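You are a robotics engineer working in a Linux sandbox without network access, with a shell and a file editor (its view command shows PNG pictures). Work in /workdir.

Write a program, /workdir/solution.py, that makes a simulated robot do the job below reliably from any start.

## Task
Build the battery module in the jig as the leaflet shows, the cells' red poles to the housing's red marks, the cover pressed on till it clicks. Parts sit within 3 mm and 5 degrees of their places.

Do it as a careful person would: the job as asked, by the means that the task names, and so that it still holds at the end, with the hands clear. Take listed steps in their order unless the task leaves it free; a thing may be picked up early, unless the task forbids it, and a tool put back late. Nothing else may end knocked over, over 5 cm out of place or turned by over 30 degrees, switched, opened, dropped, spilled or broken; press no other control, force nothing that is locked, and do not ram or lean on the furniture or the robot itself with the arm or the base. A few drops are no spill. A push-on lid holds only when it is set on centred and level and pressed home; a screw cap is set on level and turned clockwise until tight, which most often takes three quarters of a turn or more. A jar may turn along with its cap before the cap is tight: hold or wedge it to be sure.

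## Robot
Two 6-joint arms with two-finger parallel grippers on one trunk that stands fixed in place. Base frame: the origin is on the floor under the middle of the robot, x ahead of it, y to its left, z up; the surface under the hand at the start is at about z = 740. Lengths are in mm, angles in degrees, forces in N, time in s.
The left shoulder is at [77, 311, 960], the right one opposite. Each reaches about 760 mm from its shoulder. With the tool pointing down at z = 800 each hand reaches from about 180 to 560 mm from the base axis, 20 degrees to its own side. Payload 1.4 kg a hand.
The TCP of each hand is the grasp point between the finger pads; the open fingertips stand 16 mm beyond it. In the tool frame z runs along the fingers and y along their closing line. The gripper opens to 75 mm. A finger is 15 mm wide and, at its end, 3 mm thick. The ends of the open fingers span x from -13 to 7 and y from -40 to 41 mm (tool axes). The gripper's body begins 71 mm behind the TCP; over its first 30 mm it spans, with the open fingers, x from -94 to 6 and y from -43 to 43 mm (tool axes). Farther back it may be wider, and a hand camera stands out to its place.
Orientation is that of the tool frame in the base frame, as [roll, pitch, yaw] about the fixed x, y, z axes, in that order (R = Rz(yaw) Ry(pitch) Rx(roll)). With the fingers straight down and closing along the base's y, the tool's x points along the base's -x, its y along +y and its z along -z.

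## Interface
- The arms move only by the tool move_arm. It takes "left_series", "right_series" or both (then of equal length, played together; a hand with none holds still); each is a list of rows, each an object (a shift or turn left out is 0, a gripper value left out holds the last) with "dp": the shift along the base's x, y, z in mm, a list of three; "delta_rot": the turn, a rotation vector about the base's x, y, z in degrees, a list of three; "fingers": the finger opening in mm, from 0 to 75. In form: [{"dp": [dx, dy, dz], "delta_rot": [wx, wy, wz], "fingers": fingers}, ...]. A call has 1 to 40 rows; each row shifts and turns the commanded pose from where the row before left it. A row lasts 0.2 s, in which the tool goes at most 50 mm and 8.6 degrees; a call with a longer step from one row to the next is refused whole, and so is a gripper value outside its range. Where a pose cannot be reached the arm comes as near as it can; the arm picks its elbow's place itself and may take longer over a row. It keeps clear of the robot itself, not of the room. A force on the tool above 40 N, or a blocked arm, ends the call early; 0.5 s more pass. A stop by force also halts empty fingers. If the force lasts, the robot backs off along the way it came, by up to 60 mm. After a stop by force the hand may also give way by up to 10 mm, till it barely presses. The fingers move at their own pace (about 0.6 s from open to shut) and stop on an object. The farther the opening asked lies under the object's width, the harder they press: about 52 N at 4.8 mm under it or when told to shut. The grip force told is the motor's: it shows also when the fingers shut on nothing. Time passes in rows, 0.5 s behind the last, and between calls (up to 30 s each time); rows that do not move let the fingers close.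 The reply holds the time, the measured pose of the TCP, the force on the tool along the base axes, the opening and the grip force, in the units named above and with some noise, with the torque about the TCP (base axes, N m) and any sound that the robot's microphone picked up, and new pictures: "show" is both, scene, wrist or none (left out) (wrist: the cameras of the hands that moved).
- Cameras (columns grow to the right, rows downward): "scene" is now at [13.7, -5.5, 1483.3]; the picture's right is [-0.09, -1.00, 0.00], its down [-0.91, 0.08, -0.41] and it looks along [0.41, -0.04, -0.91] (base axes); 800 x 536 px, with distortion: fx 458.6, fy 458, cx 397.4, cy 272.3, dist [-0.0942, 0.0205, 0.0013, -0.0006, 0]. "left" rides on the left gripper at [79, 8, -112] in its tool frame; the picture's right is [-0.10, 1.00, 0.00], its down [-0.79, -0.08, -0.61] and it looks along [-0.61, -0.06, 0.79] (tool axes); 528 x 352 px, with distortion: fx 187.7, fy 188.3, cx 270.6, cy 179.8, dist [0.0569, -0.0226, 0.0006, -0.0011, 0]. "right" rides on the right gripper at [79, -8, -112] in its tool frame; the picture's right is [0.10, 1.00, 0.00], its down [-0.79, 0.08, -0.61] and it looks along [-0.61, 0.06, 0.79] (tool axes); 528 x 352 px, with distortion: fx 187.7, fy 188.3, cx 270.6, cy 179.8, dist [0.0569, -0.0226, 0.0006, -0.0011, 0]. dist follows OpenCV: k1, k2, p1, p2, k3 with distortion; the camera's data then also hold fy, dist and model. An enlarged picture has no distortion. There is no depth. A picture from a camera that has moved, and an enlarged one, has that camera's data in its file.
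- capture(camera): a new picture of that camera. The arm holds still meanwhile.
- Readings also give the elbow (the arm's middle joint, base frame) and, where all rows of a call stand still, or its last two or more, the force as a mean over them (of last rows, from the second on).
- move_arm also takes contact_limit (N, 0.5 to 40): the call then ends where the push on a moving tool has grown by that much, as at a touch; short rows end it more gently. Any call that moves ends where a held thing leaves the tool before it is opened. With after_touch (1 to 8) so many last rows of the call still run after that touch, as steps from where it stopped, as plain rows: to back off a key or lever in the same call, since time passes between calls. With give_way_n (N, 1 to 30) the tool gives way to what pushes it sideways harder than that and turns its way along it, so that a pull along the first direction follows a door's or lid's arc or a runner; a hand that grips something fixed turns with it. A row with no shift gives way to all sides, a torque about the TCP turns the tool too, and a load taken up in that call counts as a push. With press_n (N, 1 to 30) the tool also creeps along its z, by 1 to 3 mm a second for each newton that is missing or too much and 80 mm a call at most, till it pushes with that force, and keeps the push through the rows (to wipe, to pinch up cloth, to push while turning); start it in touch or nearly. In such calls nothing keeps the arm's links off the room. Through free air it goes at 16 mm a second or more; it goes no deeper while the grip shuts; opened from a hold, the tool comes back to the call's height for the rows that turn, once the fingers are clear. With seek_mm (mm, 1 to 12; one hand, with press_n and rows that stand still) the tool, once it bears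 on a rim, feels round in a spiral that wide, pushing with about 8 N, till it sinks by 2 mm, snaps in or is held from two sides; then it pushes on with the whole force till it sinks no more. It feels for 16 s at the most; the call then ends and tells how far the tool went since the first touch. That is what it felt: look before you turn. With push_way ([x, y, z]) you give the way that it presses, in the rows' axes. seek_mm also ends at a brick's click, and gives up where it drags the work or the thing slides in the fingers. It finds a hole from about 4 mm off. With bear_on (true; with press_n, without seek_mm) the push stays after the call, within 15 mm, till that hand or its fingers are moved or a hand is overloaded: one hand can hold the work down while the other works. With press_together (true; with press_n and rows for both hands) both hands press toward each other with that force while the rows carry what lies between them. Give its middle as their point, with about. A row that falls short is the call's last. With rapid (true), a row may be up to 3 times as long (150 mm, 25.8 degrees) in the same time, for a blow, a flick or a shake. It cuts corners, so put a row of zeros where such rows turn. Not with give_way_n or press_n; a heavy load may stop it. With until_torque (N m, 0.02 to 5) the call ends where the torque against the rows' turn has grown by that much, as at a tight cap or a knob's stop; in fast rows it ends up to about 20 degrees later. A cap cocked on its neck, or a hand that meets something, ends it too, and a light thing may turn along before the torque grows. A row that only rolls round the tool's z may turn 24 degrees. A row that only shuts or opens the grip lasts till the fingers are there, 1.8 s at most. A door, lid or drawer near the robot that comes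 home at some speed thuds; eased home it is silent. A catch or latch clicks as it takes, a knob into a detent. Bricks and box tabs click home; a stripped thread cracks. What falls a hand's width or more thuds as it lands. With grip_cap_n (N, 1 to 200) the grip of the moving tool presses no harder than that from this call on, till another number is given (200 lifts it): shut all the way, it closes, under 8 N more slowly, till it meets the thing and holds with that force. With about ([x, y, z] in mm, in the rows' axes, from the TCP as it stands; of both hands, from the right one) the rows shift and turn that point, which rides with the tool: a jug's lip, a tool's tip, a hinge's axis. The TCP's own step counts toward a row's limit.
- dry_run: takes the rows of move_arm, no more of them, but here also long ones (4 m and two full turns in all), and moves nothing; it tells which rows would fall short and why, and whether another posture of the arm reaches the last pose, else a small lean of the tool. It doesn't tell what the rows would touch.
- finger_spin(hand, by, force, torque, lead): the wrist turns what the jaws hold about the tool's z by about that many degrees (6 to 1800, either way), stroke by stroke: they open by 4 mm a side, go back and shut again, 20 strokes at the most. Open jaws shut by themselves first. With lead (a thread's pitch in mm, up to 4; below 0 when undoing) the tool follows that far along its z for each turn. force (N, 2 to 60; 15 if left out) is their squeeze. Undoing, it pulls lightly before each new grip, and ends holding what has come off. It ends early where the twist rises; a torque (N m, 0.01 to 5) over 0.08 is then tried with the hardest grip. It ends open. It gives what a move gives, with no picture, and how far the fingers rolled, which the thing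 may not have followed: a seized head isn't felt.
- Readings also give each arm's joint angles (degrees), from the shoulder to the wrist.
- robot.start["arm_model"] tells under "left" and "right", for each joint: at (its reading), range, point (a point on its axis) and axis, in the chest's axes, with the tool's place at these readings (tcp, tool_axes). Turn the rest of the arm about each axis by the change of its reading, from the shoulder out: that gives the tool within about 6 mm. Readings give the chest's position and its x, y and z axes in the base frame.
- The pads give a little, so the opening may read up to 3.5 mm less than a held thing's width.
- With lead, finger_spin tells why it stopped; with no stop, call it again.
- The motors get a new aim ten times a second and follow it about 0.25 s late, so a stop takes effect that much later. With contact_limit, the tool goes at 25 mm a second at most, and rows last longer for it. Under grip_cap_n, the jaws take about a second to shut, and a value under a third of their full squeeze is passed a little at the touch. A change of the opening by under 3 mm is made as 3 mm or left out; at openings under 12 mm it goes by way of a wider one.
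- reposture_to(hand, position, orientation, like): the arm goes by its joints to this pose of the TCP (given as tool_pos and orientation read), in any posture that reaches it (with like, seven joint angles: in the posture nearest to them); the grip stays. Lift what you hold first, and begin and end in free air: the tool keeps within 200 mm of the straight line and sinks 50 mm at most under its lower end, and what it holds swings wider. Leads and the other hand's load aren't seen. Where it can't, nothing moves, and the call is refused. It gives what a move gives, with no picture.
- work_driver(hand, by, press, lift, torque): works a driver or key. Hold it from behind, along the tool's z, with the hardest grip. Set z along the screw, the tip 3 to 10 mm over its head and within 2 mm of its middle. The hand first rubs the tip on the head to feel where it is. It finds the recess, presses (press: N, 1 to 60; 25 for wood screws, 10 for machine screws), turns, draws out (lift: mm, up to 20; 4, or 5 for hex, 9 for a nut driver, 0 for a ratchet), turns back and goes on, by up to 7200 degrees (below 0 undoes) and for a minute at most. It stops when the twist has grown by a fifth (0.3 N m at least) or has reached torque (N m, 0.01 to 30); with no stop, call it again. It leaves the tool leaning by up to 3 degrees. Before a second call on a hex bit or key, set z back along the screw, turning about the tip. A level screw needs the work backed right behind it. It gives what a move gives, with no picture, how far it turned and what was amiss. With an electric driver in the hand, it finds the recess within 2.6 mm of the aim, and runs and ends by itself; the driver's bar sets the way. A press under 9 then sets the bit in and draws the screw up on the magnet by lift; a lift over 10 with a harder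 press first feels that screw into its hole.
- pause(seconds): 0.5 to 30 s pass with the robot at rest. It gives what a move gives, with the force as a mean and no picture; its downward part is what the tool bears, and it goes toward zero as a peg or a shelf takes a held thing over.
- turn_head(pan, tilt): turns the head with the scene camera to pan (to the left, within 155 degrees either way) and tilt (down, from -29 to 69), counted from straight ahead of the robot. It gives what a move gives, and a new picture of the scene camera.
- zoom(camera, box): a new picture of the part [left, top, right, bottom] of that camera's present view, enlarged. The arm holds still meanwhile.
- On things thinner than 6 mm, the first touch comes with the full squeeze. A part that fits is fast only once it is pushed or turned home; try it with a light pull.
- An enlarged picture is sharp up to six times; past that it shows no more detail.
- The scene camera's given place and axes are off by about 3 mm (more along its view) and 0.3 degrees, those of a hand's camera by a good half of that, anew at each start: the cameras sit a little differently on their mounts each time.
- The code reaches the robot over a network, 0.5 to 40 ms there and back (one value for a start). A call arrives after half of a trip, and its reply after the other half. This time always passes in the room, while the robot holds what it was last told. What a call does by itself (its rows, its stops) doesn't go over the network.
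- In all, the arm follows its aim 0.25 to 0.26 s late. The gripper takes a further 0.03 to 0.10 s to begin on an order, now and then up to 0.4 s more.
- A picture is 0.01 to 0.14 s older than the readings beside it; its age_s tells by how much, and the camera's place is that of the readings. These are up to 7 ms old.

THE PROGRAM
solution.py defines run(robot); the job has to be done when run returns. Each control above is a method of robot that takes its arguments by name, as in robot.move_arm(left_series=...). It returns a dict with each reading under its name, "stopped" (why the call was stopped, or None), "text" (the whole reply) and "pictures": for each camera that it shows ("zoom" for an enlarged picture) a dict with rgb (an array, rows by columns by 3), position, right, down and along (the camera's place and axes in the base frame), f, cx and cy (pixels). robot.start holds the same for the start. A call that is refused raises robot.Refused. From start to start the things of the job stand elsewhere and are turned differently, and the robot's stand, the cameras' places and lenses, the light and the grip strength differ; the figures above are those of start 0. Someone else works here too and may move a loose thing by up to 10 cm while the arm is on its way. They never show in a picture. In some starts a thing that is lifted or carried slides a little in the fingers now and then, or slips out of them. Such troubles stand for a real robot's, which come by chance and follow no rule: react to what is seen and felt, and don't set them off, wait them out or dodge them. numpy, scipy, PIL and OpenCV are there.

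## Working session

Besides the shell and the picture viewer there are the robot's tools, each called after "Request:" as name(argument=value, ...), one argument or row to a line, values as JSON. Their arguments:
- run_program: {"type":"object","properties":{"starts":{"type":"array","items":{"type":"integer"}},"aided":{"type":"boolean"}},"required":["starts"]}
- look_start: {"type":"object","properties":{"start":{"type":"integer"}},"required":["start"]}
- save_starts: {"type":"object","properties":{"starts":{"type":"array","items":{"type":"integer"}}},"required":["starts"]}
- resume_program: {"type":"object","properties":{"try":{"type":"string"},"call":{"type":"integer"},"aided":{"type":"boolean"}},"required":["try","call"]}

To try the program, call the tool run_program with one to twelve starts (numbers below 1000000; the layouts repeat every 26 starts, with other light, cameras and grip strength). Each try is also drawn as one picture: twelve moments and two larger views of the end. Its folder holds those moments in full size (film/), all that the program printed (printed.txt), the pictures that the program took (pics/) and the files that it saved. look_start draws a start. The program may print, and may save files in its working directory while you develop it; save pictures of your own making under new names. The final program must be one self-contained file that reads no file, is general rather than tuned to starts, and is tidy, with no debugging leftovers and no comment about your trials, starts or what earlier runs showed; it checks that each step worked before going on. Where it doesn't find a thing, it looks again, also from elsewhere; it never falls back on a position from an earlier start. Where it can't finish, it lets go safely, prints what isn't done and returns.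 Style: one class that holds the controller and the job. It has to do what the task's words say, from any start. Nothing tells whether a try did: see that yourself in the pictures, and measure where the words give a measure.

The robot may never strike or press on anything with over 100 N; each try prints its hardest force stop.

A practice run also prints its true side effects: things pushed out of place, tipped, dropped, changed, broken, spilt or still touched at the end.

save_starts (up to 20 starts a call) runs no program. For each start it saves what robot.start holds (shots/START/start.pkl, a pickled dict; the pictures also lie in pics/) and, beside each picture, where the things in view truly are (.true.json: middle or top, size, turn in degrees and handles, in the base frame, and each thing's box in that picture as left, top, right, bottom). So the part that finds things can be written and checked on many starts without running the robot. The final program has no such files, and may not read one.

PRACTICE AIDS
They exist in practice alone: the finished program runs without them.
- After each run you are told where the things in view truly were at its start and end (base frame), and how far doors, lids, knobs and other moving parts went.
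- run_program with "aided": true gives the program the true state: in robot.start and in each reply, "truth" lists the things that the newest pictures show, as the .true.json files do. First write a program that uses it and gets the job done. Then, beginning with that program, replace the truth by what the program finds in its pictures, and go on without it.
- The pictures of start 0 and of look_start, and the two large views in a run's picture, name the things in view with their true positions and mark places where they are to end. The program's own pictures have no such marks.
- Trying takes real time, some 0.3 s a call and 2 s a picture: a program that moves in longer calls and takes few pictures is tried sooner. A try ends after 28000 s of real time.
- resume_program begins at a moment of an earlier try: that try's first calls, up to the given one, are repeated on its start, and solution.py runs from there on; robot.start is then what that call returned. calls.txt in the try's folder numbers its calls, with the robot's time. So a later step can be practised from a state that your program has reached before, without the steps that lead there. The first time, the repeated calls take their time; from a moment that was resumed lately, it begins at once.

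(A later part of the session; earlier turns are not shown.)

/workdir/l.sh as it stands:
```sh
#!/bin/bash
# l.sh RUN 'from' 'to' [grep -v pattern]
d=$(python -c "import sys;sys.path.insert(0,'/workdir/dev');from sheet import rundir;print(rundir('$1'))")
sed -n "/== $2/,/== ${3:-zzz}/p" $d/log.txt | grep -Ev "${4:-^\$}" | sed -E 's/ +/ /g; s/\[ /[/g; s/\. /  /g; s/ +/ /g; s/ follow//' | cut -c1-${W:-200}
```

Request:
run_program(
  starts=[1,3,4,5,6,7,8,9,10,11],
)

```text
start 1: the program ran to its end; ended at 958 s after 1449 calls; force stops 0; side effects: none; picture: runs/023_start1/film.png
truly, at the start (base frame, mm): prismatic cell middle [392.0, 166.0, 783.0], turned -67.0 degrees; prismatic cell middle [470.0, 215.0, 783.0], turned -82.0 degrees; prismatic cell middle [501.0, 146.0, 783.0], turned -83.0 degrees; prismatic cell middle [390.0, 14.0, 783.0], turned -122.0 degrees; cell separator middle [620.0, 231.0, 777.0], turned -90.0 degrees; cell separator middle [620.0, 184.0, 777.0], turned -90.0 degrees; cell separator middle [620.0, 139.0, 777.0], turned -90.0 degrees; pole frame middle [625.0, -158.0, 746.0], turned -93.0 degrees; sense board middle [529.0, -245.0, 762.0], turned -90.0 degrees; bus bar middle [495.0, -229.0, 757.0], turned -98.0 degrees; bus bar middle [479.0, -295.0, 757.0], turned -90.0 degrees; bus bar middle [489.0, -361.0, 757.0], turned -109.0 degrees; red terminal pillar middle [529.0, -330.0, 764.0], turned -90.0 degrees; black terminal pillar middle [529.0, -380.0, 764.0], turned -90.0 degrees; vented cover middle [753.0, -309.0, 777.0], turned -65.0 degrees
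truly, at the end (base frame, mm): prismatic cell middle [516.0, -90.0, 795.0], turned 90.0 degrees; prismatic cell middle [516.0, -63.0, 795.0], turned -90.0 degrees; prismatic cell middle [516.0, -36.0, 795.0], turned 90.0 degrees; prismatic cell middle [516.0, -9.0, 795.0], turned -90.0 degrees; pole frame middle [516.0, -50.0, 830.0], turned -90.0 degrees; sense board middle [515.0, -50.0, 834.0], turned -90.0 degrees; bus bar middle [533.0, -23.0, 836.0], turned -90.0 degrees; bus bar middle [533.0, -76.0, 836.0], turned -90.0 degrees; bus bar middle [499.0, -49.0, 836.0], turned -90.0 degrees; red terminal pillar middle [499.0, -9.0, 844.0], turned 7.0 degrees; black terminal pillar middle [499.0, -90.0, 844.0], turned 11.0 degrees; vented cover middle [515.0, -50.0, 829.0], turned -90.0 degrees
clicked True [-0.4, -1.0, 17.0]

start 3: the program ran to its end; ended at 169 s after 188 calls; force stops 0; side effects: none; picture: runs/023_start3/film.png
truly, at the start (base frame, mm): prismatic cell middle [398.0, 251.0, 783.0], turned -103.0 degrees; prismatic cell middle [515.0, 261.0, 783.0], turned -90.0 degrees; prismatic cell middle [470.0, 163.0, 783.0], turned -91.0 degrees; prismatic cell middle [524.0, 98.0, 783.0], turned -112.0 degrees; cell separator middle [620.0, 231.0, 777.0], turned -90.0 degrees; cell separator middle [620.0, 184.0, 777.0], turned -90.0 degrees; cell separator middle [620.0, 139.0, 777.0], turned -90.0 degrees; pole frame middle [640.0, -271.0, 746.0], turned -74.0 degrees; sense board middle [529.0, -245.0, 762.0], turned -90.0 degrees; bus bar middle [485.0, -223.0, 757.0], turned -95.0 degrees; bus bar middle [491.0, -297.0, 757.0], turned -80.0 degrees; bus bar middle [490.0, -358.0, 757.0], turned -99.0 degrees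; red terminal pillar middle [529.0, -330.0, 764.0], turned -90.0 degrees; black terminal pillar middle [529.0, -380.0, 764.0], turned -90.0 degrees; vented cover middle [655.0, -429.0, 777.0], turned -72.0 degrees
truly, at the end (base frame, mm): prismatic cell middle [337.0, -6.0, 783.0], turned -120.0 degrees; prismatic cell middle [516.0, 271.0, 783.0], turned -112.0 degrees; prismatic cell middle [475.0, 219.0, 751.0], turned 81.0 degrees; prismatic cell middle [458.0, 141.0, 751.0], turned 162.0 degrees; cell separator middle [620.0, 231.0, 777.0], turned -90.0 degrees; cell separator middle [620.0, 184.0, 777.0], turned -90.0 degrees; cell separator middle [620.0, 139.0, 777.0], turned -90.0 degrees; pole frame middle [640.0, -271.0, 746.0], turned -74.0 degrees; sense board middle [529.0, -245.0, 762.0], turned -90.0 degrees; bus bar middle [485.0, -223.0, 757.0], turned -95.0 degrees; bus bar middle [491.0, -297.0, 757.0], turned -80.0 degrees; bus bar middle [490.0, -358.0, 757.0], turned -99.0 degrees; red terminal pillar middle [529.0, -330.0, 764.0], turned -90.0 degrees; black terminal pillar middle [529.0, -380.0, 764.0], turned -90.0 degrees; vented cover middle [655.0, -429.0, 777.0], turned -72.0 degrees
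cell 1: the part slipped out of the fingers stopped in row 6 (right hand): the held thing left the tool; the commanded pose is now the measured one
cell 1: the right arm stopped: stopped in row 7 (right hand): the arm was blocked; the commanded pose is now the measured one
cell 1: the cell is no longer where it was seen
Not done: cell 1, cell 4, cell 2, cell 3, separator 1, separator 2, separator 3, frame, board, bar 1, bar 3, bar 2, red pillar, black pillar, cover

start 4: the program ran to its end; ended at 651 s after 911 calls; force stops 0; side effects: none; picture: runs/023_start4/film.png
truly, at the start (base frame, mm): prismatic cell middle [383.0, 286.0, 783.0], turned -89.0 degrees; prismatic cell middle [483.0, 205.0, 783.0], turned -85.0 degrees; prismatic cell middle [374.0, 133.0, 783.0], turned -104.0 degrees; prismatic cell middle [504.0, 135.0, 783.0], turned -95.0 degrees; cell separator middle [620.0, 231.0, 777.0], turned -90.0 degrees; cell separator middle [620.0, 184.0, 777.0], turned -90.0 degrees; cell separator middle [620.0, 139.0, 777.0], turned -90.0 degrees; pole frame middle [665.0, -217.0, 746.0], turned -57.0 degrees; sense board middle [529.0, -245.0, 762.0], turned -90.0 degrees; bus bar middle [496.0, -221.0, 757.0], turned -84.0 degrees; bus bar middle [490.0, -296.0, 757.0], turned -93.0 degrees; bus bar middle [494.0, -359.0, 757.0], turned -101.0 degrees; red terminal pillar middle [529.0, -330.0, 764.0], turned -90.0 degrees; black terminal pillar middle [529.0, -380.0, 764.0], turned -90.0 degrees; vented cover middle [667.0, -377.0, 777.0], turned -78.0 degrees
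truly, at the end (base frame, mm): prismatic cell middle [516.0, -63.0, 795.0], turned -90.0 degrees; prismatic cell middle [516.0, -36.0, 795.0], turned 90.0 degrees; prismatic cell middle [515.0, -9.0, 795.0], turned -90.0 degrees; prismatic cell middle [516.0, -91.0, 795.0], turned 90.0 degrees; cell separator middle [515.0, -77.0, 793.0], turned -90.0 degrees; cell separator middle [515.0, -50.0, 793.0], turned -90.0 degrees; pole frame middle [516.0, -50.0, 830.0], turned -90.0 degrees; sense board middle [553.0, -246.0, 755.0], turned -91.0 degrees; bus bar middle [496.0, -221.0, 757.0], turned -84.0 degrees; bus bar middle [490.0, -296.0, 757.0], turned -93.0 degrees; bus bar middle [494.0, -359.0, 757.0], turned -101.0 degrees; red terminal pillar middle [529.0, -330.0, 764.0], turned -90.0 degrees; black terminal pillar middle [529.0, -380.0, 764.0], turned -90.0 degrees; vented cover middle [667.0, -377.0, 777.0], turned -78.0 degrees
board: the board is no longer where it was seen
board: no board is in sight
board: no board is in sight
Not done: board, bar 1, bar 3, bar 2, red pillar, black pillar, cover

start 5: the program ran to its end; ended at 614 s after 865 calls; force stops 0; side effects: none; picture: runs/023_start5/film.png
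truly, at the start (base frame, mm): prismatic cell middle [412.0, 165.0, 783.0], turned -80.0 degrees; prismatic cell middle [456.0, 215.0, 783.0], turned -107.0 degrees; prismatic cell middle [515.0, 156.0, 783.0], turned -59.0 degrees; prismatic cell middle [413.0, 44.0, 783.0], turned -49.0 degrees; cell separator middle [620.0, 231.0, 777.0], turned -90.0 degrees; cell separator middle [620.0, 184.0, 777.0], turned -90.0 degrees; cell separator middle [620.0, 139.0, 777.0], turned -90.0 degrees; pole frame middle [617.0, -220.0, 746.0], turned -99.0 degrees; sense board middle [529.0, -245.0, 762.0], turned -90.0 degrees; bus bar middle [489.0, -222.0, 757.0], turned -92.0 degrees; bus bar middle [487.0, -281.0, 757.0], turned -92.0 degrees; bus bar middle [492.0, -364.0, 757.0], turned -89.0 degrees; red terminal pillar middle [529.0, -330.0, 764.0], turned -90.0 degrees; black terminal pillar middle [529.0, -380.0, 764.0], turned -90.0 degrees; vented cover middle [647.0, -380.0, 777.0], turned -100.0 degrees
truly, at the end (base frame, mm): prismatic cell middle [515.0, -91.0, 795.0], turned 90.0 degrees; prismatic cell middle [515.0, -64.0, 795.0], turned -90.0 degrees; prismatic cell middle [515.0, -37.0, 795.0], turned 90.0 degrees; prismatic cell middle [515.0, -10.0, 795.0], turned -89.0 degrees; cell separator middle [514.0, -78.0, 793.0], turned -90.0 degrees; cell separator middle [516.0, -50.0, 793.0], turned -90.0 degrees; pole frame middle [516.0, -51.0, 830.0], turned -90.0 degrees; sense board middle [529.0, -245.0, 762.0], turned -90.0 degrees; bus bar middle [489.0, -222.0, 757.0], turned -92.0 degrees; bus bar middle [487.0, -281.0, 757.0], turned -92.0 degrees; bus bar middle [492.0, -364.0, 757.0], turned -89.0 degrees; red terminal pillar middle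 [529.0, -330.0, 764.0], turned -90.0 degrees; black terminal pillar middle [529.0, -380.0, 764.0], turned -90.0 degrees; vented cover middle [647.0, -380.0, 777.0], turned -100.0 degrees
board: no board is in sight
board: no board is in sight
board: no board is in sight
Not done: board, bar 1, bar 3, bar 2, red pillar, black pillar, cover

start 6: the program ran to its end; ended at 995 s after 1423 calls; force stops 0; side effects: none; picture: runs/023_start6/film.png
truly, at the start (base frame, mm): prismatic cell middle [509.0, 327.0, 783.0], turned -64.0 degrees; prismatic cell middle [429.0, 252.0, 783.0], turned -129.0 degrees; prismatic cell middle [403.0, 97.0, 783.0], turned -66.0 degrees; prismatic cell middle [496.0, 102.0, 783.0], turned -101.0 degrees; cell separator middle [620.0, 231.0, 777.0], turned -90.0 degrees; cell separator middle [620.0, 184.0, 777.0], turned -90.0 degrees; cell separator middle [620.0, 139.0, 777.0], turned -90.0 degrees; pole frame middle [626.0, -255.0, 746.0], turned -100.0 degrees; sense board middle [512.0, -257.0, 755.0], turned -87.0 degrees; bus bar middle [476.0, -217.0, 757.0], turned -91.0 degrees; bus bar middle [480.0, -300.0, 757.0], turned -96.0 degrees; bus bar middle [486.0, -369.0, 757.0], turned -89.0 degrees; red terminal pillar middle [529.0, -330.0, 764.0], turned -90.0 degrees; black terminal pillar middle [529.0, -380.0, 764.0], turned -90.0 degrees; vented cover middle [733.0, -333.0, 777.0], turned -100.0 degrees
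truly, at the end (base frame, mm): prismatic cell middle [516.0, -63.0, 795.0], turned -90.0 degrees; prismatic cell middle [516.0, -36.0, 795.0], turned 90.0 degrees; prismatic cell middle [516.0, -10.0, 795.0], turned -90.0 degrees; prismatic cell middle [516.0, -90.0, 795.0], turned 90.0 degrees; pole frame middle [516.0, -50.0, 830.0], turned -90.0 degrees; sense board middle [516.0, -50.0, 834.0], turned -90.0 degrees; bus bar middle [533.0, -23.0, 836.0], turned -90.0 degrees; bus bar middle [534.0, -77.0, 836.0], turned -90.0 degrees; bus bar middle [499.0, -50.0, 836.0], turned -91.0 degrees; red terminal pillar middle [499.0, -10.0, 844.0], turned 7.0 degrees; black terminal pillar middle [499.0, -91.0, 844.0], turned 13.0 degrees; vented cover middle [515.0, -50.0, 829.0], turned -90.0 degrees
cell 1: the right arm stopped: stopped in row 5 (right hand): the arm was blocked; the commanded pose is now the measured one
clicked True [-10.0, -4.3, 14.7]

start 7: the program ran to its end; ended at 743 s after 983 calls; force stops 0; side effects: none; picture: runs/023_start7/film.png
truly, at the start (base frame, mm): prismatic cell middle [396.0, 190.0, 783.0], turned -94.0 degrees; prismatic cell middle [483.0, 215.0, 783.0], turned -84.0 degrees; prismatic cell middle [381.0, 41.0, 783.0], turned -74.0 degrees; prismatic cell middle [504.0, 117.0, 783.0], turned -83.0 degrees; cell separator middle [620.0, 231.0, 777.0], turned -90.0 degrees; cell separator middle [620.0, 184.0, 777.0], turned -90.0 degrees; cell separator middle [620.0, 139.0, 777.0], turned -90.0 degrees; pole frame middle [637.0, -232.0, 746.0], turned -118.0 degrees; sense board middle [529.0, -245.0, 762.0], turned -90.0 degrees; bus bar middle [497.0, -221.0, 757.0], turned -87.0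 degrees; bus bar middle [477.0, -304.0, 757.0], turned -89.0 degrees; bus bar middle [491.0, -367.0, 757.0], turned -89.0 degrees; red terminal pillar middle [529.0, -330.0, 764.0], turned -90.0 degrees; black terminal pillar middle [529.0, -380.0, 764.0], turned -90.0 degrees; vented cover middle [643.0, -373.0, 777.0], turned -99.0 degrees
truly, at the end (base frame, mm): prismatic cell middle [515.0, -37.0, 795.0], turned 90.0 degrees; prismatic cell middle [515.0, -64.0, 795.0], turned -90.0 degrees; prismatic cell middle [514.0, -10.0, 795.0], turned -90.0 degrees; prismatic cell middle [515.0, -91.0, 795.0], turned 90.0 degrees; cell separator middle [514.0, -78.0, 793.0], turned -90.0 degrees; cell separator middle [514.0, -50.0, 793.0], turned -89.0 degrees; cell separator middle [515.0, -24.0, 793.0], turned -89.0 degrees; pole frame middle [638.0, -231.0, 746.0], turned -117.0 degrees; sense board middle [529.0, -245.0, 762.0], turned -90.0 degrees; bus bar middle [497.0, -221.0, 757.0], turned -87.0 degrees; bus bar middle [477.0, -304.0, 757.0], turned -89.0 degrees; bus bar middle [491.0, -367.0, 757.0], turned -89.0 degrees; red terminal pillar middle [529.0, -330.0, 764.0], turned -90.0 degrees; black terminal pillar middle [529.0, -380.0, 764.0], turned -90.0 degrees; vented cover middle [643.0, -373.0, 777.0], turned -99.0 degrees
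frame: the frame is no longer where it was seen
frame: the right arm stopped: stopped in row 25 (right hand): the arm was blocked; the commanded pose is now the measured one
frame: the frame is no longer where it was seen
Not done: frame, board, bar 1, bar 3, bar 2, red pillar, black pillar, cover

start 8: the program ran to its end; ended at 1013 s after 1416 calls; force stops 0; side effects: none; picture: runs/023_start8/film.png
truly, at the start (base frame, mm): prismatic cell middle [389.0, 209.0, 783.0], turned -94.0 degrees; prismatic cell middle [393.0, 149.0, 783.0], turned -75.0 degrees; prismatic cell middle [489.0, 158.0, 783.0], turned -77.0 degrees; prismatic cell middle [384.0, 47.0, 783.0], turned -110.0 degrees; cell separator middle [620.0, 231.0, 777.0], turned -90.0 degrees; cell separator middle [620.0, 184.0, 777.0], turned -90.0 degrees; cell separator middle [620.0, 139.0, 777.0], turned -90.0 degrees; pole frame middle [625.0, -203.0, 746.0], turned -81.0 degrees; sense board middle [529.0, -245.0, 762.0], turned -90.0 degrees; bus bar middle [487.0, -238.0, 757.0], turned -81.0 degrees; bus bar middle [479.0, -295.0, 757.0], turned -90.0 degrees; bus bar middle [487.0, -356.0, 757.0], turned -88.0 degrees; red terminal pillar middle [529.0, -330.0, 764.0], turned -90.0 degrees; black terminal pillar middle [529.0, -380.0, 764.0], turned -90.0 degrees; vented cover middle [701.0, -391.0, 777.0], turned -107.0 degrees; four-cell housing middle [515.0, -50.0, 799.0], turned -90.0 degrees
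truly, at the end (base frame, mm): prismatic cell middle [515.0, -63.0, 795.0], turned -91.0 degrees; prismatic cell middle [516.0, -90.0, 795.0], turned 90.0 degrees; prismatic cell middle [516.0, -36.0, 795.0], turned 90.0 degrees; prismatic cell middle [516.0, -9.0, 795.0], turned -90.0 degrees; cell separator middle [515.0, -77.0, 793.0], turned -90.0 degrees; cell separator middle [515.0, -50.0, 793.0], turned -90.0 degrees; cell separator middle [515.0, -23.0, 793.0], turned -90.0 degrees; pole frame middle [516.0, -49.0, 830.0], turned -90.0 degrees; sense board middle [515.0, -49.0, 834.0], turned -90.0 degrees; bus bar middle [533.0, -23.0, 836.0], turned -90.0 degrees; bus bar middle [533.0, -77.0, 836.0], turned -89.0 degrees; bus bar middle [498.0, -49.0, 836.0], turned -90.0 degrees; red terminal pillar middle [499.0, -10.0, 844.0], turned 5.0 degrees; black terminal pillar middle [499.0, -89.0, 844.0], turned 10.0 degrees; vented cover middle [515.0, -50.0, 829.0], turned -90.0 degrees
clicked True [0.0, 0.9, 13.9]

start 9: the program ran to its end; ended at 358 s after 462 calls; force stops 0; side effects: none; picture: runs/023_start9/film.png
truly, at the start (base frame, mm): prismatic cell middle [475.0, 308.0, 783.0], turned -49.0 degrees; prismatic cell middle [520.0, 244.0, 783.0], turned -70.0 degrees; prismatic cell middle [446.0, 193.0, 783.0], turned -85.0 degrees; prismatic cell middle [425.0, 99.0, 783.0], turned -112.0 degrees; cell separator middle [620.0, 231.0, 777.0], turned -90.0 degrees; cell separator middle [620.0, 184.0, 777.0], turned -90.0 degrees; cell separator middle [620.0, 139.0, 777.0], turned -90.0 degrees; pole frame middle [623.0, -193.0, 746.0], turned -53.0 degrees; sense board middle [529.0, -245.0, 762.0], turned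 -90.0 degrees; bus bar middle [484.0, -219.0, 757.0], turned -87.0 degrees; bus bar middle [487.0, -306.0, 757.0], turned -78.0 degrees; bus bar middle [479.0, -367.0, 757.0], turned -90.0 degrees; red terminal pillar middle [529.0, -330.0, 764.0], turned -90.0 degrees; black terminal pillar middle [529.0, -380.0, 764.0], turned -90.0 degrees; vented cover middle [630.0, -391.0, 777.0], turned -89.0 degrees
truly, at the end (base frame, mm): prismatic cell middle [515.0, -36.0, 795.0], turned 90.0 degrees; prismatic cell middle [515.0, -90.0, 795.0], turned 90.0 degrees; prismatic cell middle [361.0, -14.0, 751.0], turned 120.0 degrees; prismatic cell middle [515.0, -9.0, 795.0], turned -90.0 degrees; cell separator middle [620.0, 231.0, 777.0], turned -90.0 degrees; cell separator middle [620.0, 184.0, 777.0], turned -90.0 degrees; cell separator middle [620.0, 139.0, 777.0], turned -90.0 degrees; pole frame middle [623.0, -193.0, 746.0], turned -53.0 degrees; sense board middle [529.0, -245.0, 762.0], turned -90.0 degrees; bus bar middle [484.0, -219.0, 757.0], turned -87.0 degrees; bus bar middle [487.0, -306.0, 757.0], turned -78.0 degrees; bus bar middle [479.0, -367.0, 757.0], turned -90.0 degrees; red terminal pillar middle [529.0, -330.0, 764.0], turned -90.0 degrees; black terminal pillar middle [529.0, -380.0, 764.0], turned -90.0 degrees; vented cover middle [630.0, -391.0, 777.0], turned -89.0 degrees
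cell 4: the cell is no longer where it was seen
cell 3: no cell is in sight
cell 3: no cell is in sight
cell 3: no cell is in sight
Not done: cell 3, separator 1, separator 2, separator 3, frame, board, bar 1, bar 3, bar 2, red pillar, black pillar, cover

start 10: the program ran to its end; ended at 951 s after 1360 calls; force stops 0; side effects: none; picture: runs/023_start10/film.png
truly, at the start (base frame, mm): prismatic cell middle [408.0, 160.0, 783.0], turned -100.0 degrees; prismatic cell middle [394.0, 234.0, 783.0], turned -107.0 degrees; prismatic cell middle [484.0, 162.0, 783.0], turned -88.0 degrees; prismatic cell middle [535.0, 95.0, 783.0], turned -87.0 degrees; cell separator middle [620.0, 231.0, 777.0], turned -90.0 degrees; cell separator middle [620.0, 184.0, 777.0], turned -90.0 degrees; cell separator middle [620.0, 139.0, 777.0], turned -90.0 degrees; pole frame middle [612.0, -292.0, 746.0], turned -90.0 degrees; sense board middle [529.0, -245.0, 762.0], turned -90.0 degrees; bus bar middle [479.0, -223.0, 757.0], turned -90.0 degrees; bus bar middle [485.0, -281.0, 757.0], turned -85.0 degrees; bus bar middle [483.0, -370.0, 757.0], turned -92.0 degrees; red terminal pillar middle [529.0, -330.0, 764.0], turned -90.0 degrees; black terminal pillar middle [529.0, -380.0, 764.0], turned -90.0 degrees; vented cover middle [769.0, -327.0, 777.0], turned -92.0 degrees
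truly, at the end (base frame, mm): prismatic cell middle [515.0, -10.0, 795.0], turned -90.0 degrees; prismatic cell middle [516.0, -64.0, 795.0], turned -90.0 degrees; prismatic cell middle [516.0, -37.0, 795.0], turned 90.0 degrees; prismatic cell middle [516.0, -91.0, 795.0], turned 90.0 degrees; pole frame middle [516.0, -51.0, 830.0], turned -90.0 degrees; sense board middle [516.0, -51.0, 834.0], turned -90.0 degrees; bus bar middle [533.0, -24.0, 836.0], turned -89.0 degrees; bus bar middle [533.0, -78.0, 836.0], turned -89.0 degrees; bus bar middle [499.0, -50.0, 836.0], turned -90.0 degrees; red terminal pillar middle [498.0, -11.0, 844.0], turned 8.0 degrees; black terminal pillar middle [499.0, -91.0, 844.0], turned 13.0 degrees; vented cover middle [515.0, -50.0, 829.0], turned -90.0 degrees
board: the board is no longer where it was seen
clicked True [-0.3, -1.1, 18.0]

start 11: the program ran to its end; ended at 405 s after 519 calls; force stops 2, the hardest at 42 N; side effects: none; picture: runs/023_start11/film.png
truly, at the start (base frame, mm): prismatic cell middle [403.0, 246.0, 783.0], turned -121.0 degrees; prismatic cell middle [511.0, 243.0, 783.0], turned -77.0 degrees; prismatic cell middle [502.0, 155.0, 783.0], turned -108.0 degrees; prismatic cell middle [474.0, 96.0, 783.0], turned -110.0 degrees; cell separator middle [620.0, 231.0, 777.0], turned -90.0 degrees; cell separator middle [620.0, 184.0, 777.0], turned -90.0 degrees; cell separator middle [620.0, 139.0, 777.0], turned -90.0 degrees; pole frame middle [607.0, -234.0, 746.0], turned -89.0 degrees; sense board middle [529.0, -245.0, 762.0], turned -90.0 degrees; bus bar middle [487.0, -234.0, 757.0], turned -87.0 degrees; bus bar middle [486.0, -296.0, 757.0], turned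 -89.0 degrees; bus bar middle [489.0, -361.0, 757.0], turned -79.0 degrees; red terminal pillar middle [529.0, -330.0, 764.0], turned -90.0 degrees; black terminal pillar middle [529.0, -380.0, 764.0], turned -90.0 degrees; vented cover middle [623.0, -418.0, 777.0], turned -102.0 degrees
truly, at the end (base frame, mm): prismatic cell middle [516.0, -91.0, 795.0], turned 90.0 degrees; prismatic cell middle [275.0, 241.0, 767.0], turned -76.0 degrees; prismatic cell middle [351.0, -122.0, 751.0], turned 102.0 degrees; prismatic cell middle [515.0, -10.0, 795.0], turned -90.0 degrees; cell separator middle [620.0, 231.0, 777.0], turned -90.0 degrees; cell separator middle [620.0, 184.0, 777.0], turned -90.0 degrees; cell separator middle [620.0, 139.0, 777.0], turned -90.0 degrees; pole frame middle [607.0, -234.0, 746.0], turned -89.0 degrees; sense board middle [529.0, -245.0, 762.0], turned -90.0 degrees; bus bar middle [487.0, -234.0, 757.0], turned -87.0 degrees; bus bar middle [486.0, -296.0, 757.0], turned -89.0 degrees; bus bar middle [489.0, -361.0, 757.0], turned -79.0 degrees; red terminal pillar middle [529.0, -330.0, 764.0], turned -90.0 degrees; black terminal pillar middle [529.0, -380.0, 764.0], turned -90.0 degrees; vented cover middle [623.0, -418.0, 777.0], turned -102.0 degrees
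cell 4: the part slipped out of the fingers stopped in row 5 (right hand): the held thing left the tool; the commanded pose is now the measured one
cell 4: the cell is no longer where it was seen
cell 2: the left arm stopped: stopped in row 2 (left hand): the force on the tool passed its limit at 41 N (the readings are from after the stop); the commanded pose is now the measured one
cell 2: the left arm stopped: stopped in row 3 (left hand): the force on the tool passed its limit at 42 N (the readings are from after the stop); the commanded pose is now the measured one
cell 2: no cell is in sight
Not done: cell 2, cell 3, separator 1, separator 2, separator 3, frame, board, bar 1, bar 3, bar 2, red pillar, black pillar, cover
```

```bash
cd /workdir && W=230 ./l.sh 23_3 'cell 1' 'zzz' | cut -c1-230 | head -150
```

```text
== cell 1 call 22 t 55
 c23 travel r 29 [511.7 88.3 872.4] F [0.7 -0.3 2.1] w 74.9 0.1 
 #17 look full:0.79/162 hous:0.90/133 cell:0.80/55 cell:0.90/102 cell:0.89/276 full:0.69/203 sepa:0.73/48 sepa:0.58/52 sepa:0.73/44 cell:0.94/176 | tool[-8.5 3.3 0.8 -0.9 -2.5 0 ]
 approach [9.4 0.1 -64.1 0.3 2 1 ]
 c26 nudge r 10 [522.3 92.9 845.4] F [-6.4 -4.2 0.5] w 74.9 0.0 
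 #18 look hous:0.89/27 cell:0.96/119 full:0.73/97 sepa:0.77/56 sepa:0.67/18 cell:0.92/127 | tool[-2.9 0.3 -0.9 0.1 0.1 0.6]
 approach [1 -6.6 -36.5 -0.8 1.1 -0.7]
 c28 nudge r 2 [523.5 88.7 845.3] F [-10.4 -6.4 0.1] w 74.9 0.1 
 #19 look hous:0.65/20 cell:0.96/116 full:0.85/80 sepa:0.81/53 sepa:0.62/21 cell:0.91/120 | tool[-0.7 -0.8 -0.5 0 0 -0 ]
 approach [-0.2 -2.1 -36.2 -0.2 0.3 -0.4]
 c30 nudge r 11 [519.2 84 812.2] F [-8.2 -6.7 0.5] w 74.9 0.1 
 #20 look hous:0.58/31 cell:0.93/55 cell:0.84/56 | tool[0.8 0.1 -0.5 0.2 -0.1 -0.2]
 approach [4 3.7 -2.9 0.8 -1 -0.2]
 c32 nudge r 2 [526.1 89.3 810.7] F [-10.3 -6 0.5] w 74.9 0.0 
 #21 look hous:0.59/27 cell:0.91/58 cell:0.63/38 | tool[-0.8 -1.5 -0.4 0.2 0.1 -0.5] cell[-0.4 -0 -0.6 0 -0 -0.1]
 approach [-3.1 -1.1 -1.9 -0.1 -0.2 0.2]
 c34 nudge r 2 [520.5 85.5 802.8] F [9.6 6.5 -1.3] w 74.9 0.1 
 #22 look cell:1.00/40 cell:0.59/49 | tool[-0.2 0.5 -1 -0.4 -0.1 -0.1] cell[-0.4 0.1 0.7 0 -0 0.4]
 approach [2.7 2.9 7.7 1.2 -1.3 0.7]
 c36 nudge r 3 [526.7 91.1 817.3] F [-11.2 -7.2 0.9] w 74.9 0.0 
 #23 look hous:0.69/32 cell:0.91/74 cell:0.53/45 | tool[0.5 -2.1 0.8 0.3 0.2 -0.1] cell[0.5 0.4 -0.7 0 -0 0.9]
 approach [-4.4 -1.3 -8.4 -0.1 -0.2 1.6]
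 c38 nudge r 4 [518.7 85.6 801.2] F [10.8 8.1 -2 ] w 74.9 0.1 
 #24 look cell:0.95/41 cell:0.68/47 | tool[0.5 1 -1.6 -0.1 -0.2 -0.2]
 approach [3.9 4.1 9.5 1.1 -1.4 1.7]
 c40 nudge r 4 [525.9 92 818.3] F [-11.1 -6.6 -0.5] w 74.9 0.1 
 #25 look hous:0.74/31 cell:0.91/81 cell:0.62/58 | tool[-0.4 -1.8 2 0.3 -0.3 0.4] cell[0.5 -0.2 0.2 0 0 -1.6]
 approach [-4.2 -2.3 -9.5 -0.2 0.3 -0.3]
 c42 nudge r 4 [519 87.8 802.9] F [7.8 5.1 -0.2] w 74.9 0.1 
 #26 look hous:0.19/16 cell:0.97/40 cell:0.60/47 | tool[1 0.2 -0.9 -0.2 0.1 -0.4] cell[-0.5 0 0.2 0 -0 0.4]
 approach [2.4 2.8 7.2 1.1 -1.1 0.3]
 c44 nudge r 3 [524.3 92.5 814.2] F [-8 -6.3 -0.2] w 74.9 0.0 
 #27 look hous:0.66/29 cell:0.97/64 cell:0.67/42 |
 c46 set_fingers pick r 2 [523.3 92.3 813.4] F [-2.4 -2.6 -0.3] w 53.6 50.1 
 c47 glide r 6 [518.3 87.3 827.6] F [1.1 0.4 -5.3] w 53.6 49.8 
 #28 look hous:0.87/39 cell:0.86/74 sepa:0.97/35 cell*:0.67/88 | tool[-2.8 0.4 -1.7 -0.2 0 -0 ] cell[-1.3 0.1 -0.1 -0 -0.8 -0.2]
 c49 travel r 17 [516.8 84.2 909.2] F [0.8 0.8 0.1] w 0.0 35.5 stopped in row 6 (right hand): the held thing left the tool; the commanded pose is now the measured one stopped in row 6 (right hand): the held thing left the tool; th
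cell 1: the part slipped out of the fingers stopped in row 6 (right hand): the held thing left the tool; the commanded pose is now the measured one
 c50 set_fingers free_hands r 2 [518.2 85.6 912 ] F [-7.6 -5.1 -1.1] w 6.1 0.1 
 c51 glide r 6 [519.1 85.3 950 ] F [-1.8 -1.6 -2 ] w 6.1 0.0 
 c52 travel r 27 [240.7 -468.6 919 ] F [-2.3 3.3 -1.7] w 74.9 0.0 
 #29 confirm cell:0.30/129 | cell[0.6 3.9 0 -0.1 -0 -3.6]
 #30 confirm cell:0.94/120 | cell[1.1 -0.2 -0 0 -0 -0.1]
 #31 confirm cell:0.04/167 | cell[-4.9 -4.8 -0 -0 -0 3.6]
 #32 confirm sepa:0.79/67 | sepa[-0.1 0.2 -0 -2.4 0 0.3]
 #33 confirm sepa:0.79/68 | sepa[-0 0.1 -0 -1.9 0 0.3]
 #34 confirm sepa:0.84/68 |
 #35 confirm cove:0.83/708 |
 #36 confirm fram:0.93/342 |
 #37 confirm red :1.00/55 | red [-0 0 0 -0 0 1.3]
 #38 confirm blac:0.98/57 | blac[0 -0 0 0 0 1.4]
 #39 confirm bar:0.87/105 |
 #40 confirm bar:0.92/108 |
 #41 confirm bar:0.83/101 |
 #42 confirm boar:0.82/155 |
 #43 confirm cell:0.98/132 |
 c70 travel l 13 [385.1 251.9 874.6] F [-0.8 0.8 1.9] w 42.2 0.1 
 #44 look cell:0.82/40 cell:0.82/222 | tool[-6.3 2.2 -2.3 1.6 2.9 -2.3] cell[0.3 0 -0.7 0 0 -0.1]
 approach [9.5 -3 -65.1 -1.2 -3.3 2.3]
 c73 nudge l 9 [393.3 249.6 849.2] F [1.4 0.7 1.5] w 42.2 0.1 
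 #45 look cell:0.92/25 cell:0.73/161 | tool[-0.8 -0.5 0.3 0.3 -0.1 -0.2]
 approach [1.9 -0.2 -39.1 -0.7 0.4 0.4]
 c75 nudge l 12 [395.9 251.4 815.8] F [-1 -0.1 2.9] w 42.2 0.0 
 #46 look cell:0.76/17 cell:0.63/159 |
 approach [-0.5 -1.7 -5.8 -0.7 0.2 0 ]
 c77 nudge l 2 [395.7 250.6 810.3] F [0.3 0.5 2.4] w 42.2 0.2 
 #47 look cell:0.81/16 cell:0.61/161 | tool[0.4 0.7 0.1 -0.1 -0 0.1]
 approach [-0.6 -1.6 -0.2 -0.7 0.2 -0.1]
 c79 set_fingers pick l 2 [395.7 249.9 809.6] F [-3.7 0.7 3.3] w 21.7 50.4 
 c80 glide l 6 [398.3 250.2 831.2] F [0.1 -0.7 -5.4] w 21.7 50.0 
 #48 look cell:0.92/24 cell*:0.68/117 | tool[-0.3 -2.1 -1.4 0.1 0.3 0.7] cell[0.2 -0.6 -0.6 0.5 -0.1 -0 ]
 c82 travel l 23 [333 0.4 837.3] F [-0.4 -1.3 0.6] w 21.7 50.1 
 #49 look full:0.90/42 hous:0.88/26 cell*:0.88/197 | tool[0.2 6.4 1.6 0.3 0.2 -0.6] cell[0.1 -0.5 -0.2 0.5 0 -0.1]
 lower [1.8 -10.6 -26.8 -0.8 -0.5 -0 ] over 26.8 strain [0 0 0 0 -0 0.] [-0.4, -1.3, 0.6]
 c85 nudge l 3 [335.4 -6.2 831 ] F [-4.6 5.2 -2.6] w 21.7 49.9 
 #50 look full:0.86/42 cell*:0.75/242 | tool[1.9 1.4 -0.3 0.1 0 0.4] cell[0.1 -0.5 0 0.4 0.1 0.1]
 lower [-3 -5 -19.9 -0.4 -0.1 0.1] over 19.9 strain [0.6 0.3 -0.5 -0 -0.1 -0.1] [-4.6, 5.2, -2.6]
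 c88 nudge l 3 [333.4 -11 826.4] F [0.9 -0.3 -0.1] w 21.7 50.1 
 #51 look full:0.97/37 cell*:0.71/242 | cell[-0 -0.5 0.1 0.4 0 0.1]
 lower [-1.7 0.1 -14.7 0.1 0.2 -0.1] over 14.7 strain [0.4 -0.4 0.2 -0.1 -0.1 -0 ] [0.9, -0.3, -0.1]
 c91 nudge l 2 [332.2 -11.2 822.5] F [0 0.8 0.5] w 21.7 50.3 
 #52 look full:0.91/45 cell*:0.68/243 | tool[0.1 0 0.5 -0 0 -0 ]
 lower [-0.7 0.5 -11.2 0.2 0.3 -0.1] over 11.2 strain [0.1 -0.3 0.4 -0.1 -0.1 0 ] [0.0, 0.8, 0.5]
 c94 nudge l 2 [331.9 -10.4 818.2] F [-1.3 2.6 -0.1] w 21.7 49.6 
 #53 look full:0.71/34 cell*:0.62/241 | tool[-0.6 0 -0 0.2 -0.1 -0.1] cell[0.2 -0.5 -0.1 0.4 0.1 0.1]
 lower [0.7 -0.9 -7 -0.2 -0 0.1] over 7.0 strain [0.1 0.1 0 0 -0 0 ] [-1.3, 2.6, -0.1]
 c97 nudge l 1 [331.6 -10.8 815.6] F [-2.7 4.5 -0.2] w 21.7 50.1 
 #54 look full:0.77/30 cell*:0.62/241 |
 lower [1.2 -0.9 -4.4 -0.4 -0.1 -0.1] over 4.4 strain [-0.3 0.2 -0.1 0.1 0 0 ] [-2.7, 4.5, -0.2]
 c100 nudge l 1 [332.4 -11.2 813.9] F [-2.9 3.6 -0.8] w 21.7 49.7 
 #55 look full:0.74/31 cell*:0.64/246 | cell[-0.1 -0.5 -0.2 0.4 -0.1 0 ]
 lower [0.1 -0.5 -2.7 -0.3 0 0.1] over 2.7 strain [-0.2 0.2 -0.1 -0 -0 -0 ] [-2.9, 3.6, -0.8]
 c103 nudge l 1 [332.5 -11.6 812.6] F [-5.2 5.3 0.4] w 21.7 50.1 
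 #56 look full:0.89/27 cell*:0.68/249 |
 lower [-0.2 0 -1.5 -0.3 -0.1 -0.1] over 1.5 strain [-0.1 0.1 0.1 0 0.1 -0 ] [-5.2, 5.3, 0.4]
 c106 nudge l 1 [332.5 -11.4 812.2] F [-1.1 1.2 6.1] w 21.7 50.1 
 #57 look full:0.82/28 cell*:0.68/250 | cell[-0 -0.5 0.2 0.4 0.1 0 ]
 lower [-0.6 0.3 -0.9 -0.3 -0 -0 ] over 0.9 strain [0 0.3 2.2 0.1 0 0 ] [-1.1, 1.2, 6.1]
 c109 let_go l 1 [332.8 -11.5 812.9] F [0.3 1.9 1 ] w 21.7 49.9 
 c110 set_fingers let_go l 2 [333.4 -12.8 813.3] F [-4.2 4.7 1.2] w 41.8 0.0 
 c111 let_go l 6 [334.9 -14.3 830.1] F [0.9 -0.2 -3.6] w 41.8 0.0 
 c112 glide l 3 [337.1 -18.4 846.8] F [0.8 0.5 -4.2] w 59.7 0.0 
 c113 travel l 24 [241.9 471.9 918.9] F [-1.8 -2.1 -1.8] w 74.9 0.0 
 c114 travel r 22 [324.4 -10.9 866.7] F [-0.2 -0.6 2 ] w 74.9 0.0 
 #58 look full:0.85/82 hous:0.98/94 cell:0.92/129 | tool[-9.6 2.1 -2.5 0.3 -1.1 -0.4] cell[1.8 0.7 -1 -0 -0.2 -0.4]
 approach [11.8 0.4 -60.4 0.2 0.4 0 ]
 c117 nudge r 9 [331.7 -10 841.4] F [-2.7 -0.8 0.8] w 74.9 0.0 
 #59 look full:1.00/47 hous:1.00/21 cell:0.90/145 | tool[-1.4 1.8 -0.3 -0 -0.1 0.1] cell[-0.6 0.3 0.5 0.1 0 -0.1]
 approach [5.7 -2 -34.7 0.6 -0.1 -0.2]
 c119 nudge r 2 [336.6 -12.1 841.7] F [-4.1 -2.5 0.9] w 74.9 0.0 
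 #60 look full:0.98/49 hous:0.97/32 cell:0.93/142 | tool[-0.4 -0.5 0.3 -0 0 -0 ]
 approach [0.8 0.3 -34.9 0.1 -0 -0 ]
 c121 nudge r 10 [338.3 -11.5 813.5] F [-0.8 1 2.7] w 74.9 0.1 
 #61 look full:0.98/48 hous:0.97/39 cell:0.71/134 | tool[1.2 0 -0.6 -0.1 -0 0 ]
 approach [-1.2 -0.2 -7 0.1 0.1 -0 ]
 c123 nudge r 3 [337.5 -11 806.8] F [0.1 0.1 2.2] w 74.9 0.1 
 #62 look full:0.98/48 hous:0.97/39 cell:0.72/137 | tool[0.7 -1.1 -0.2 0.1 -0 0 ]
 approach [-0.9 0.4 -0.4 -0 0.2 -0.1]
 c125 set_fingers pick r 2 [337.5 -11.4 806.4] F [1.1 2.5 4 ] w 53.6 50.2 
 c126 glide r 6 [337.3 -12.5 827.7] F [-0.3 1.2 -6.2] w 53.6 49.8 
 #63 look full:0.95/63 hous:1.00/75 cell*:0.76/126 | tool[-0.7 0.2 -0.6 -0.2 0.4 0.4]
 c128 travel r 17 [443 -23.1 880.5] F [0.6 0.4 0.2] w 53.6 49.7 
 #64 look full:0.79/347 hous:0.89/205 full:0.42/53 cell*:0.67/196 | tool[4.8 3.6 4.9 1 -0.2 0 ] hous[-0.3 -0.6 0 0 -0 0.2] cell[-0.1 0.5 0.5 0.1 0.5 0.5]
 c131 glide r 11 [480 -22 877.3] F [-17.4 -3.1 1.3] w 53.6 50.0 
 #65 look full:0.80/404 hous:0.26/272 cell*:0.63/148 | tool[-1.5 2.5 -0.7 1.3 1.6 0.3] cell[0.5 0.4 -0.7 0.1 0.1 0.7]
 lower [49.8 -3.2 -55.4 -2.6 -11.1 0.2] over 15.4 strain [-14.1 0.8 0.6 0.6 3.7 -0.2] [-17.4, -3.1, 1.3]
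 c134 nudge r 10 [481 -21.2 872.6] F [-2.2 1.6 12.2] w 53.6 50.3 
 #66 look full:0.83/353 hous:0.25/232 cell*:0.77/203 | tool[-2 0.4 0.9 -0.5 0.2 -0.2]
 lower [50.8 -2.8 -51.4 -1.5 -10.5 -1.2] over 11.4 strain [-16.5 0.8 -0.5 0.7 4.4 0.2] [-2.2, 1.6, 12.2]
 c137 nudge r 10 [482.8 -21.4 870.5] F [-11 -1.9 21.9] w 53.6 49.7 
 #67 look full:0.84/353 hous:0.24/229 cell*:0.77/202 | tool[-2.2 0.4 2.4 -0 0 0.1]
 lower [50.9 -2.9 -51.7 -1.5 -10.1 -1.2] over 11.7 strain [-17.6 0.6 0 0.7 4.5 0.4] [-11.0, -1.9, 21.9]
 c140 nudge r 10 [477.5 -20.4 872.8] F [5.7 3.3 7 ] w 53.6 49.6 stopped in row 7 (right hand): the arm was blocked; the commanded pose is now the measured one stops so far: 1 stopped in row 7 (right hand): the arm was blocked; the
cell 1: the right arm stopped: stopped in row 7 (right hand): the arm was blocked; the commanded pose is now the measured one
 c141 travel r 22 [337 -16.8 825.4] F [-0.6 -0.3 0.9] w 53.6 49.9 stops so far: 1
 #68 look full:0.63/60 hous:0.58/86 cell*:0.65/135 | tool[28.6 1.1 -26.7 5.8 -2.8 7.6]
 lower [-31.6 0.7 7.1 -3.4 2.9 -7.6] over -7.1 strain [0 0 0 0 0 -0.] [-0.6, -0.3, 0.9]
 c144 nudge r 2 [334.7 -12.9 825 ] F [3.1 -0.1 -1.2] w 53.6 50.2 stops so far: 1
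 #69 look full:0.47/43 cell*:0.69/155 | tool[-1 -3.1 1.5 -0.1 -0.2 0.5]
 lower [-29 -0.2 5.8 -3.7 3.4 -8 ] over -5.8 strain [3.2 2.8 0.5 0.8 -1 0.1] [3.1, -0.1, -1.2]
 c147 nudge r 1 [333.1 -12 824.8] F [-3 -3.5 -3 ] w 53.6 50.6 stops so far: 1
 #70 look full:0.53/43 cell*:0.69/159 | tool[-0.1 -0.1 0.5 -0 0 -0.4]
 lower [-26.7 -0.9 5.7 -3.6 2.9 -7 ] over -5.7 strain [3.9 3.2 1.1 1.3 -1.1 0.2] [-3.0, -3.5, -3.0]
 c150 nudge r 1 [332.5 -10.2 824.7] F [-3.2 -4.5 -1.9] w 53.6 50.2 stops so far: 1
 #71 look full:0.54/39 cell*:0.69/159 |
 lower [-25.8 -1.8 5.9 -3.2 3 -6.5] over -5.9 strain [4.9 5 1.8 1.4 -1.5 0.2] [-3.2, -4.5, -1.9]
 c153 nudge r 1 [331.9 -11.5 823.7] F [-4.3 -5.1 -0.5] w 53.6 50.4 stops so far: 1
 #72 look full:0.54/37 cell*:0.70/170 | tool[-0.6 -0.1 0.6 -0 -0.1 -0 ]
 lower [-23.7 0.4 6.8 -2.6 2.3 -5.8] over -6.8 strain [4.9 4.1 1.7 1.3 -1.5 0.2] [-4.3, -5.1, -0.5]
 c156 nudge r 1 [331.4 -10.5 823 ] F [-3.2 -4.2 -1 ] w 53.6 50.1 stops so far: 1
```

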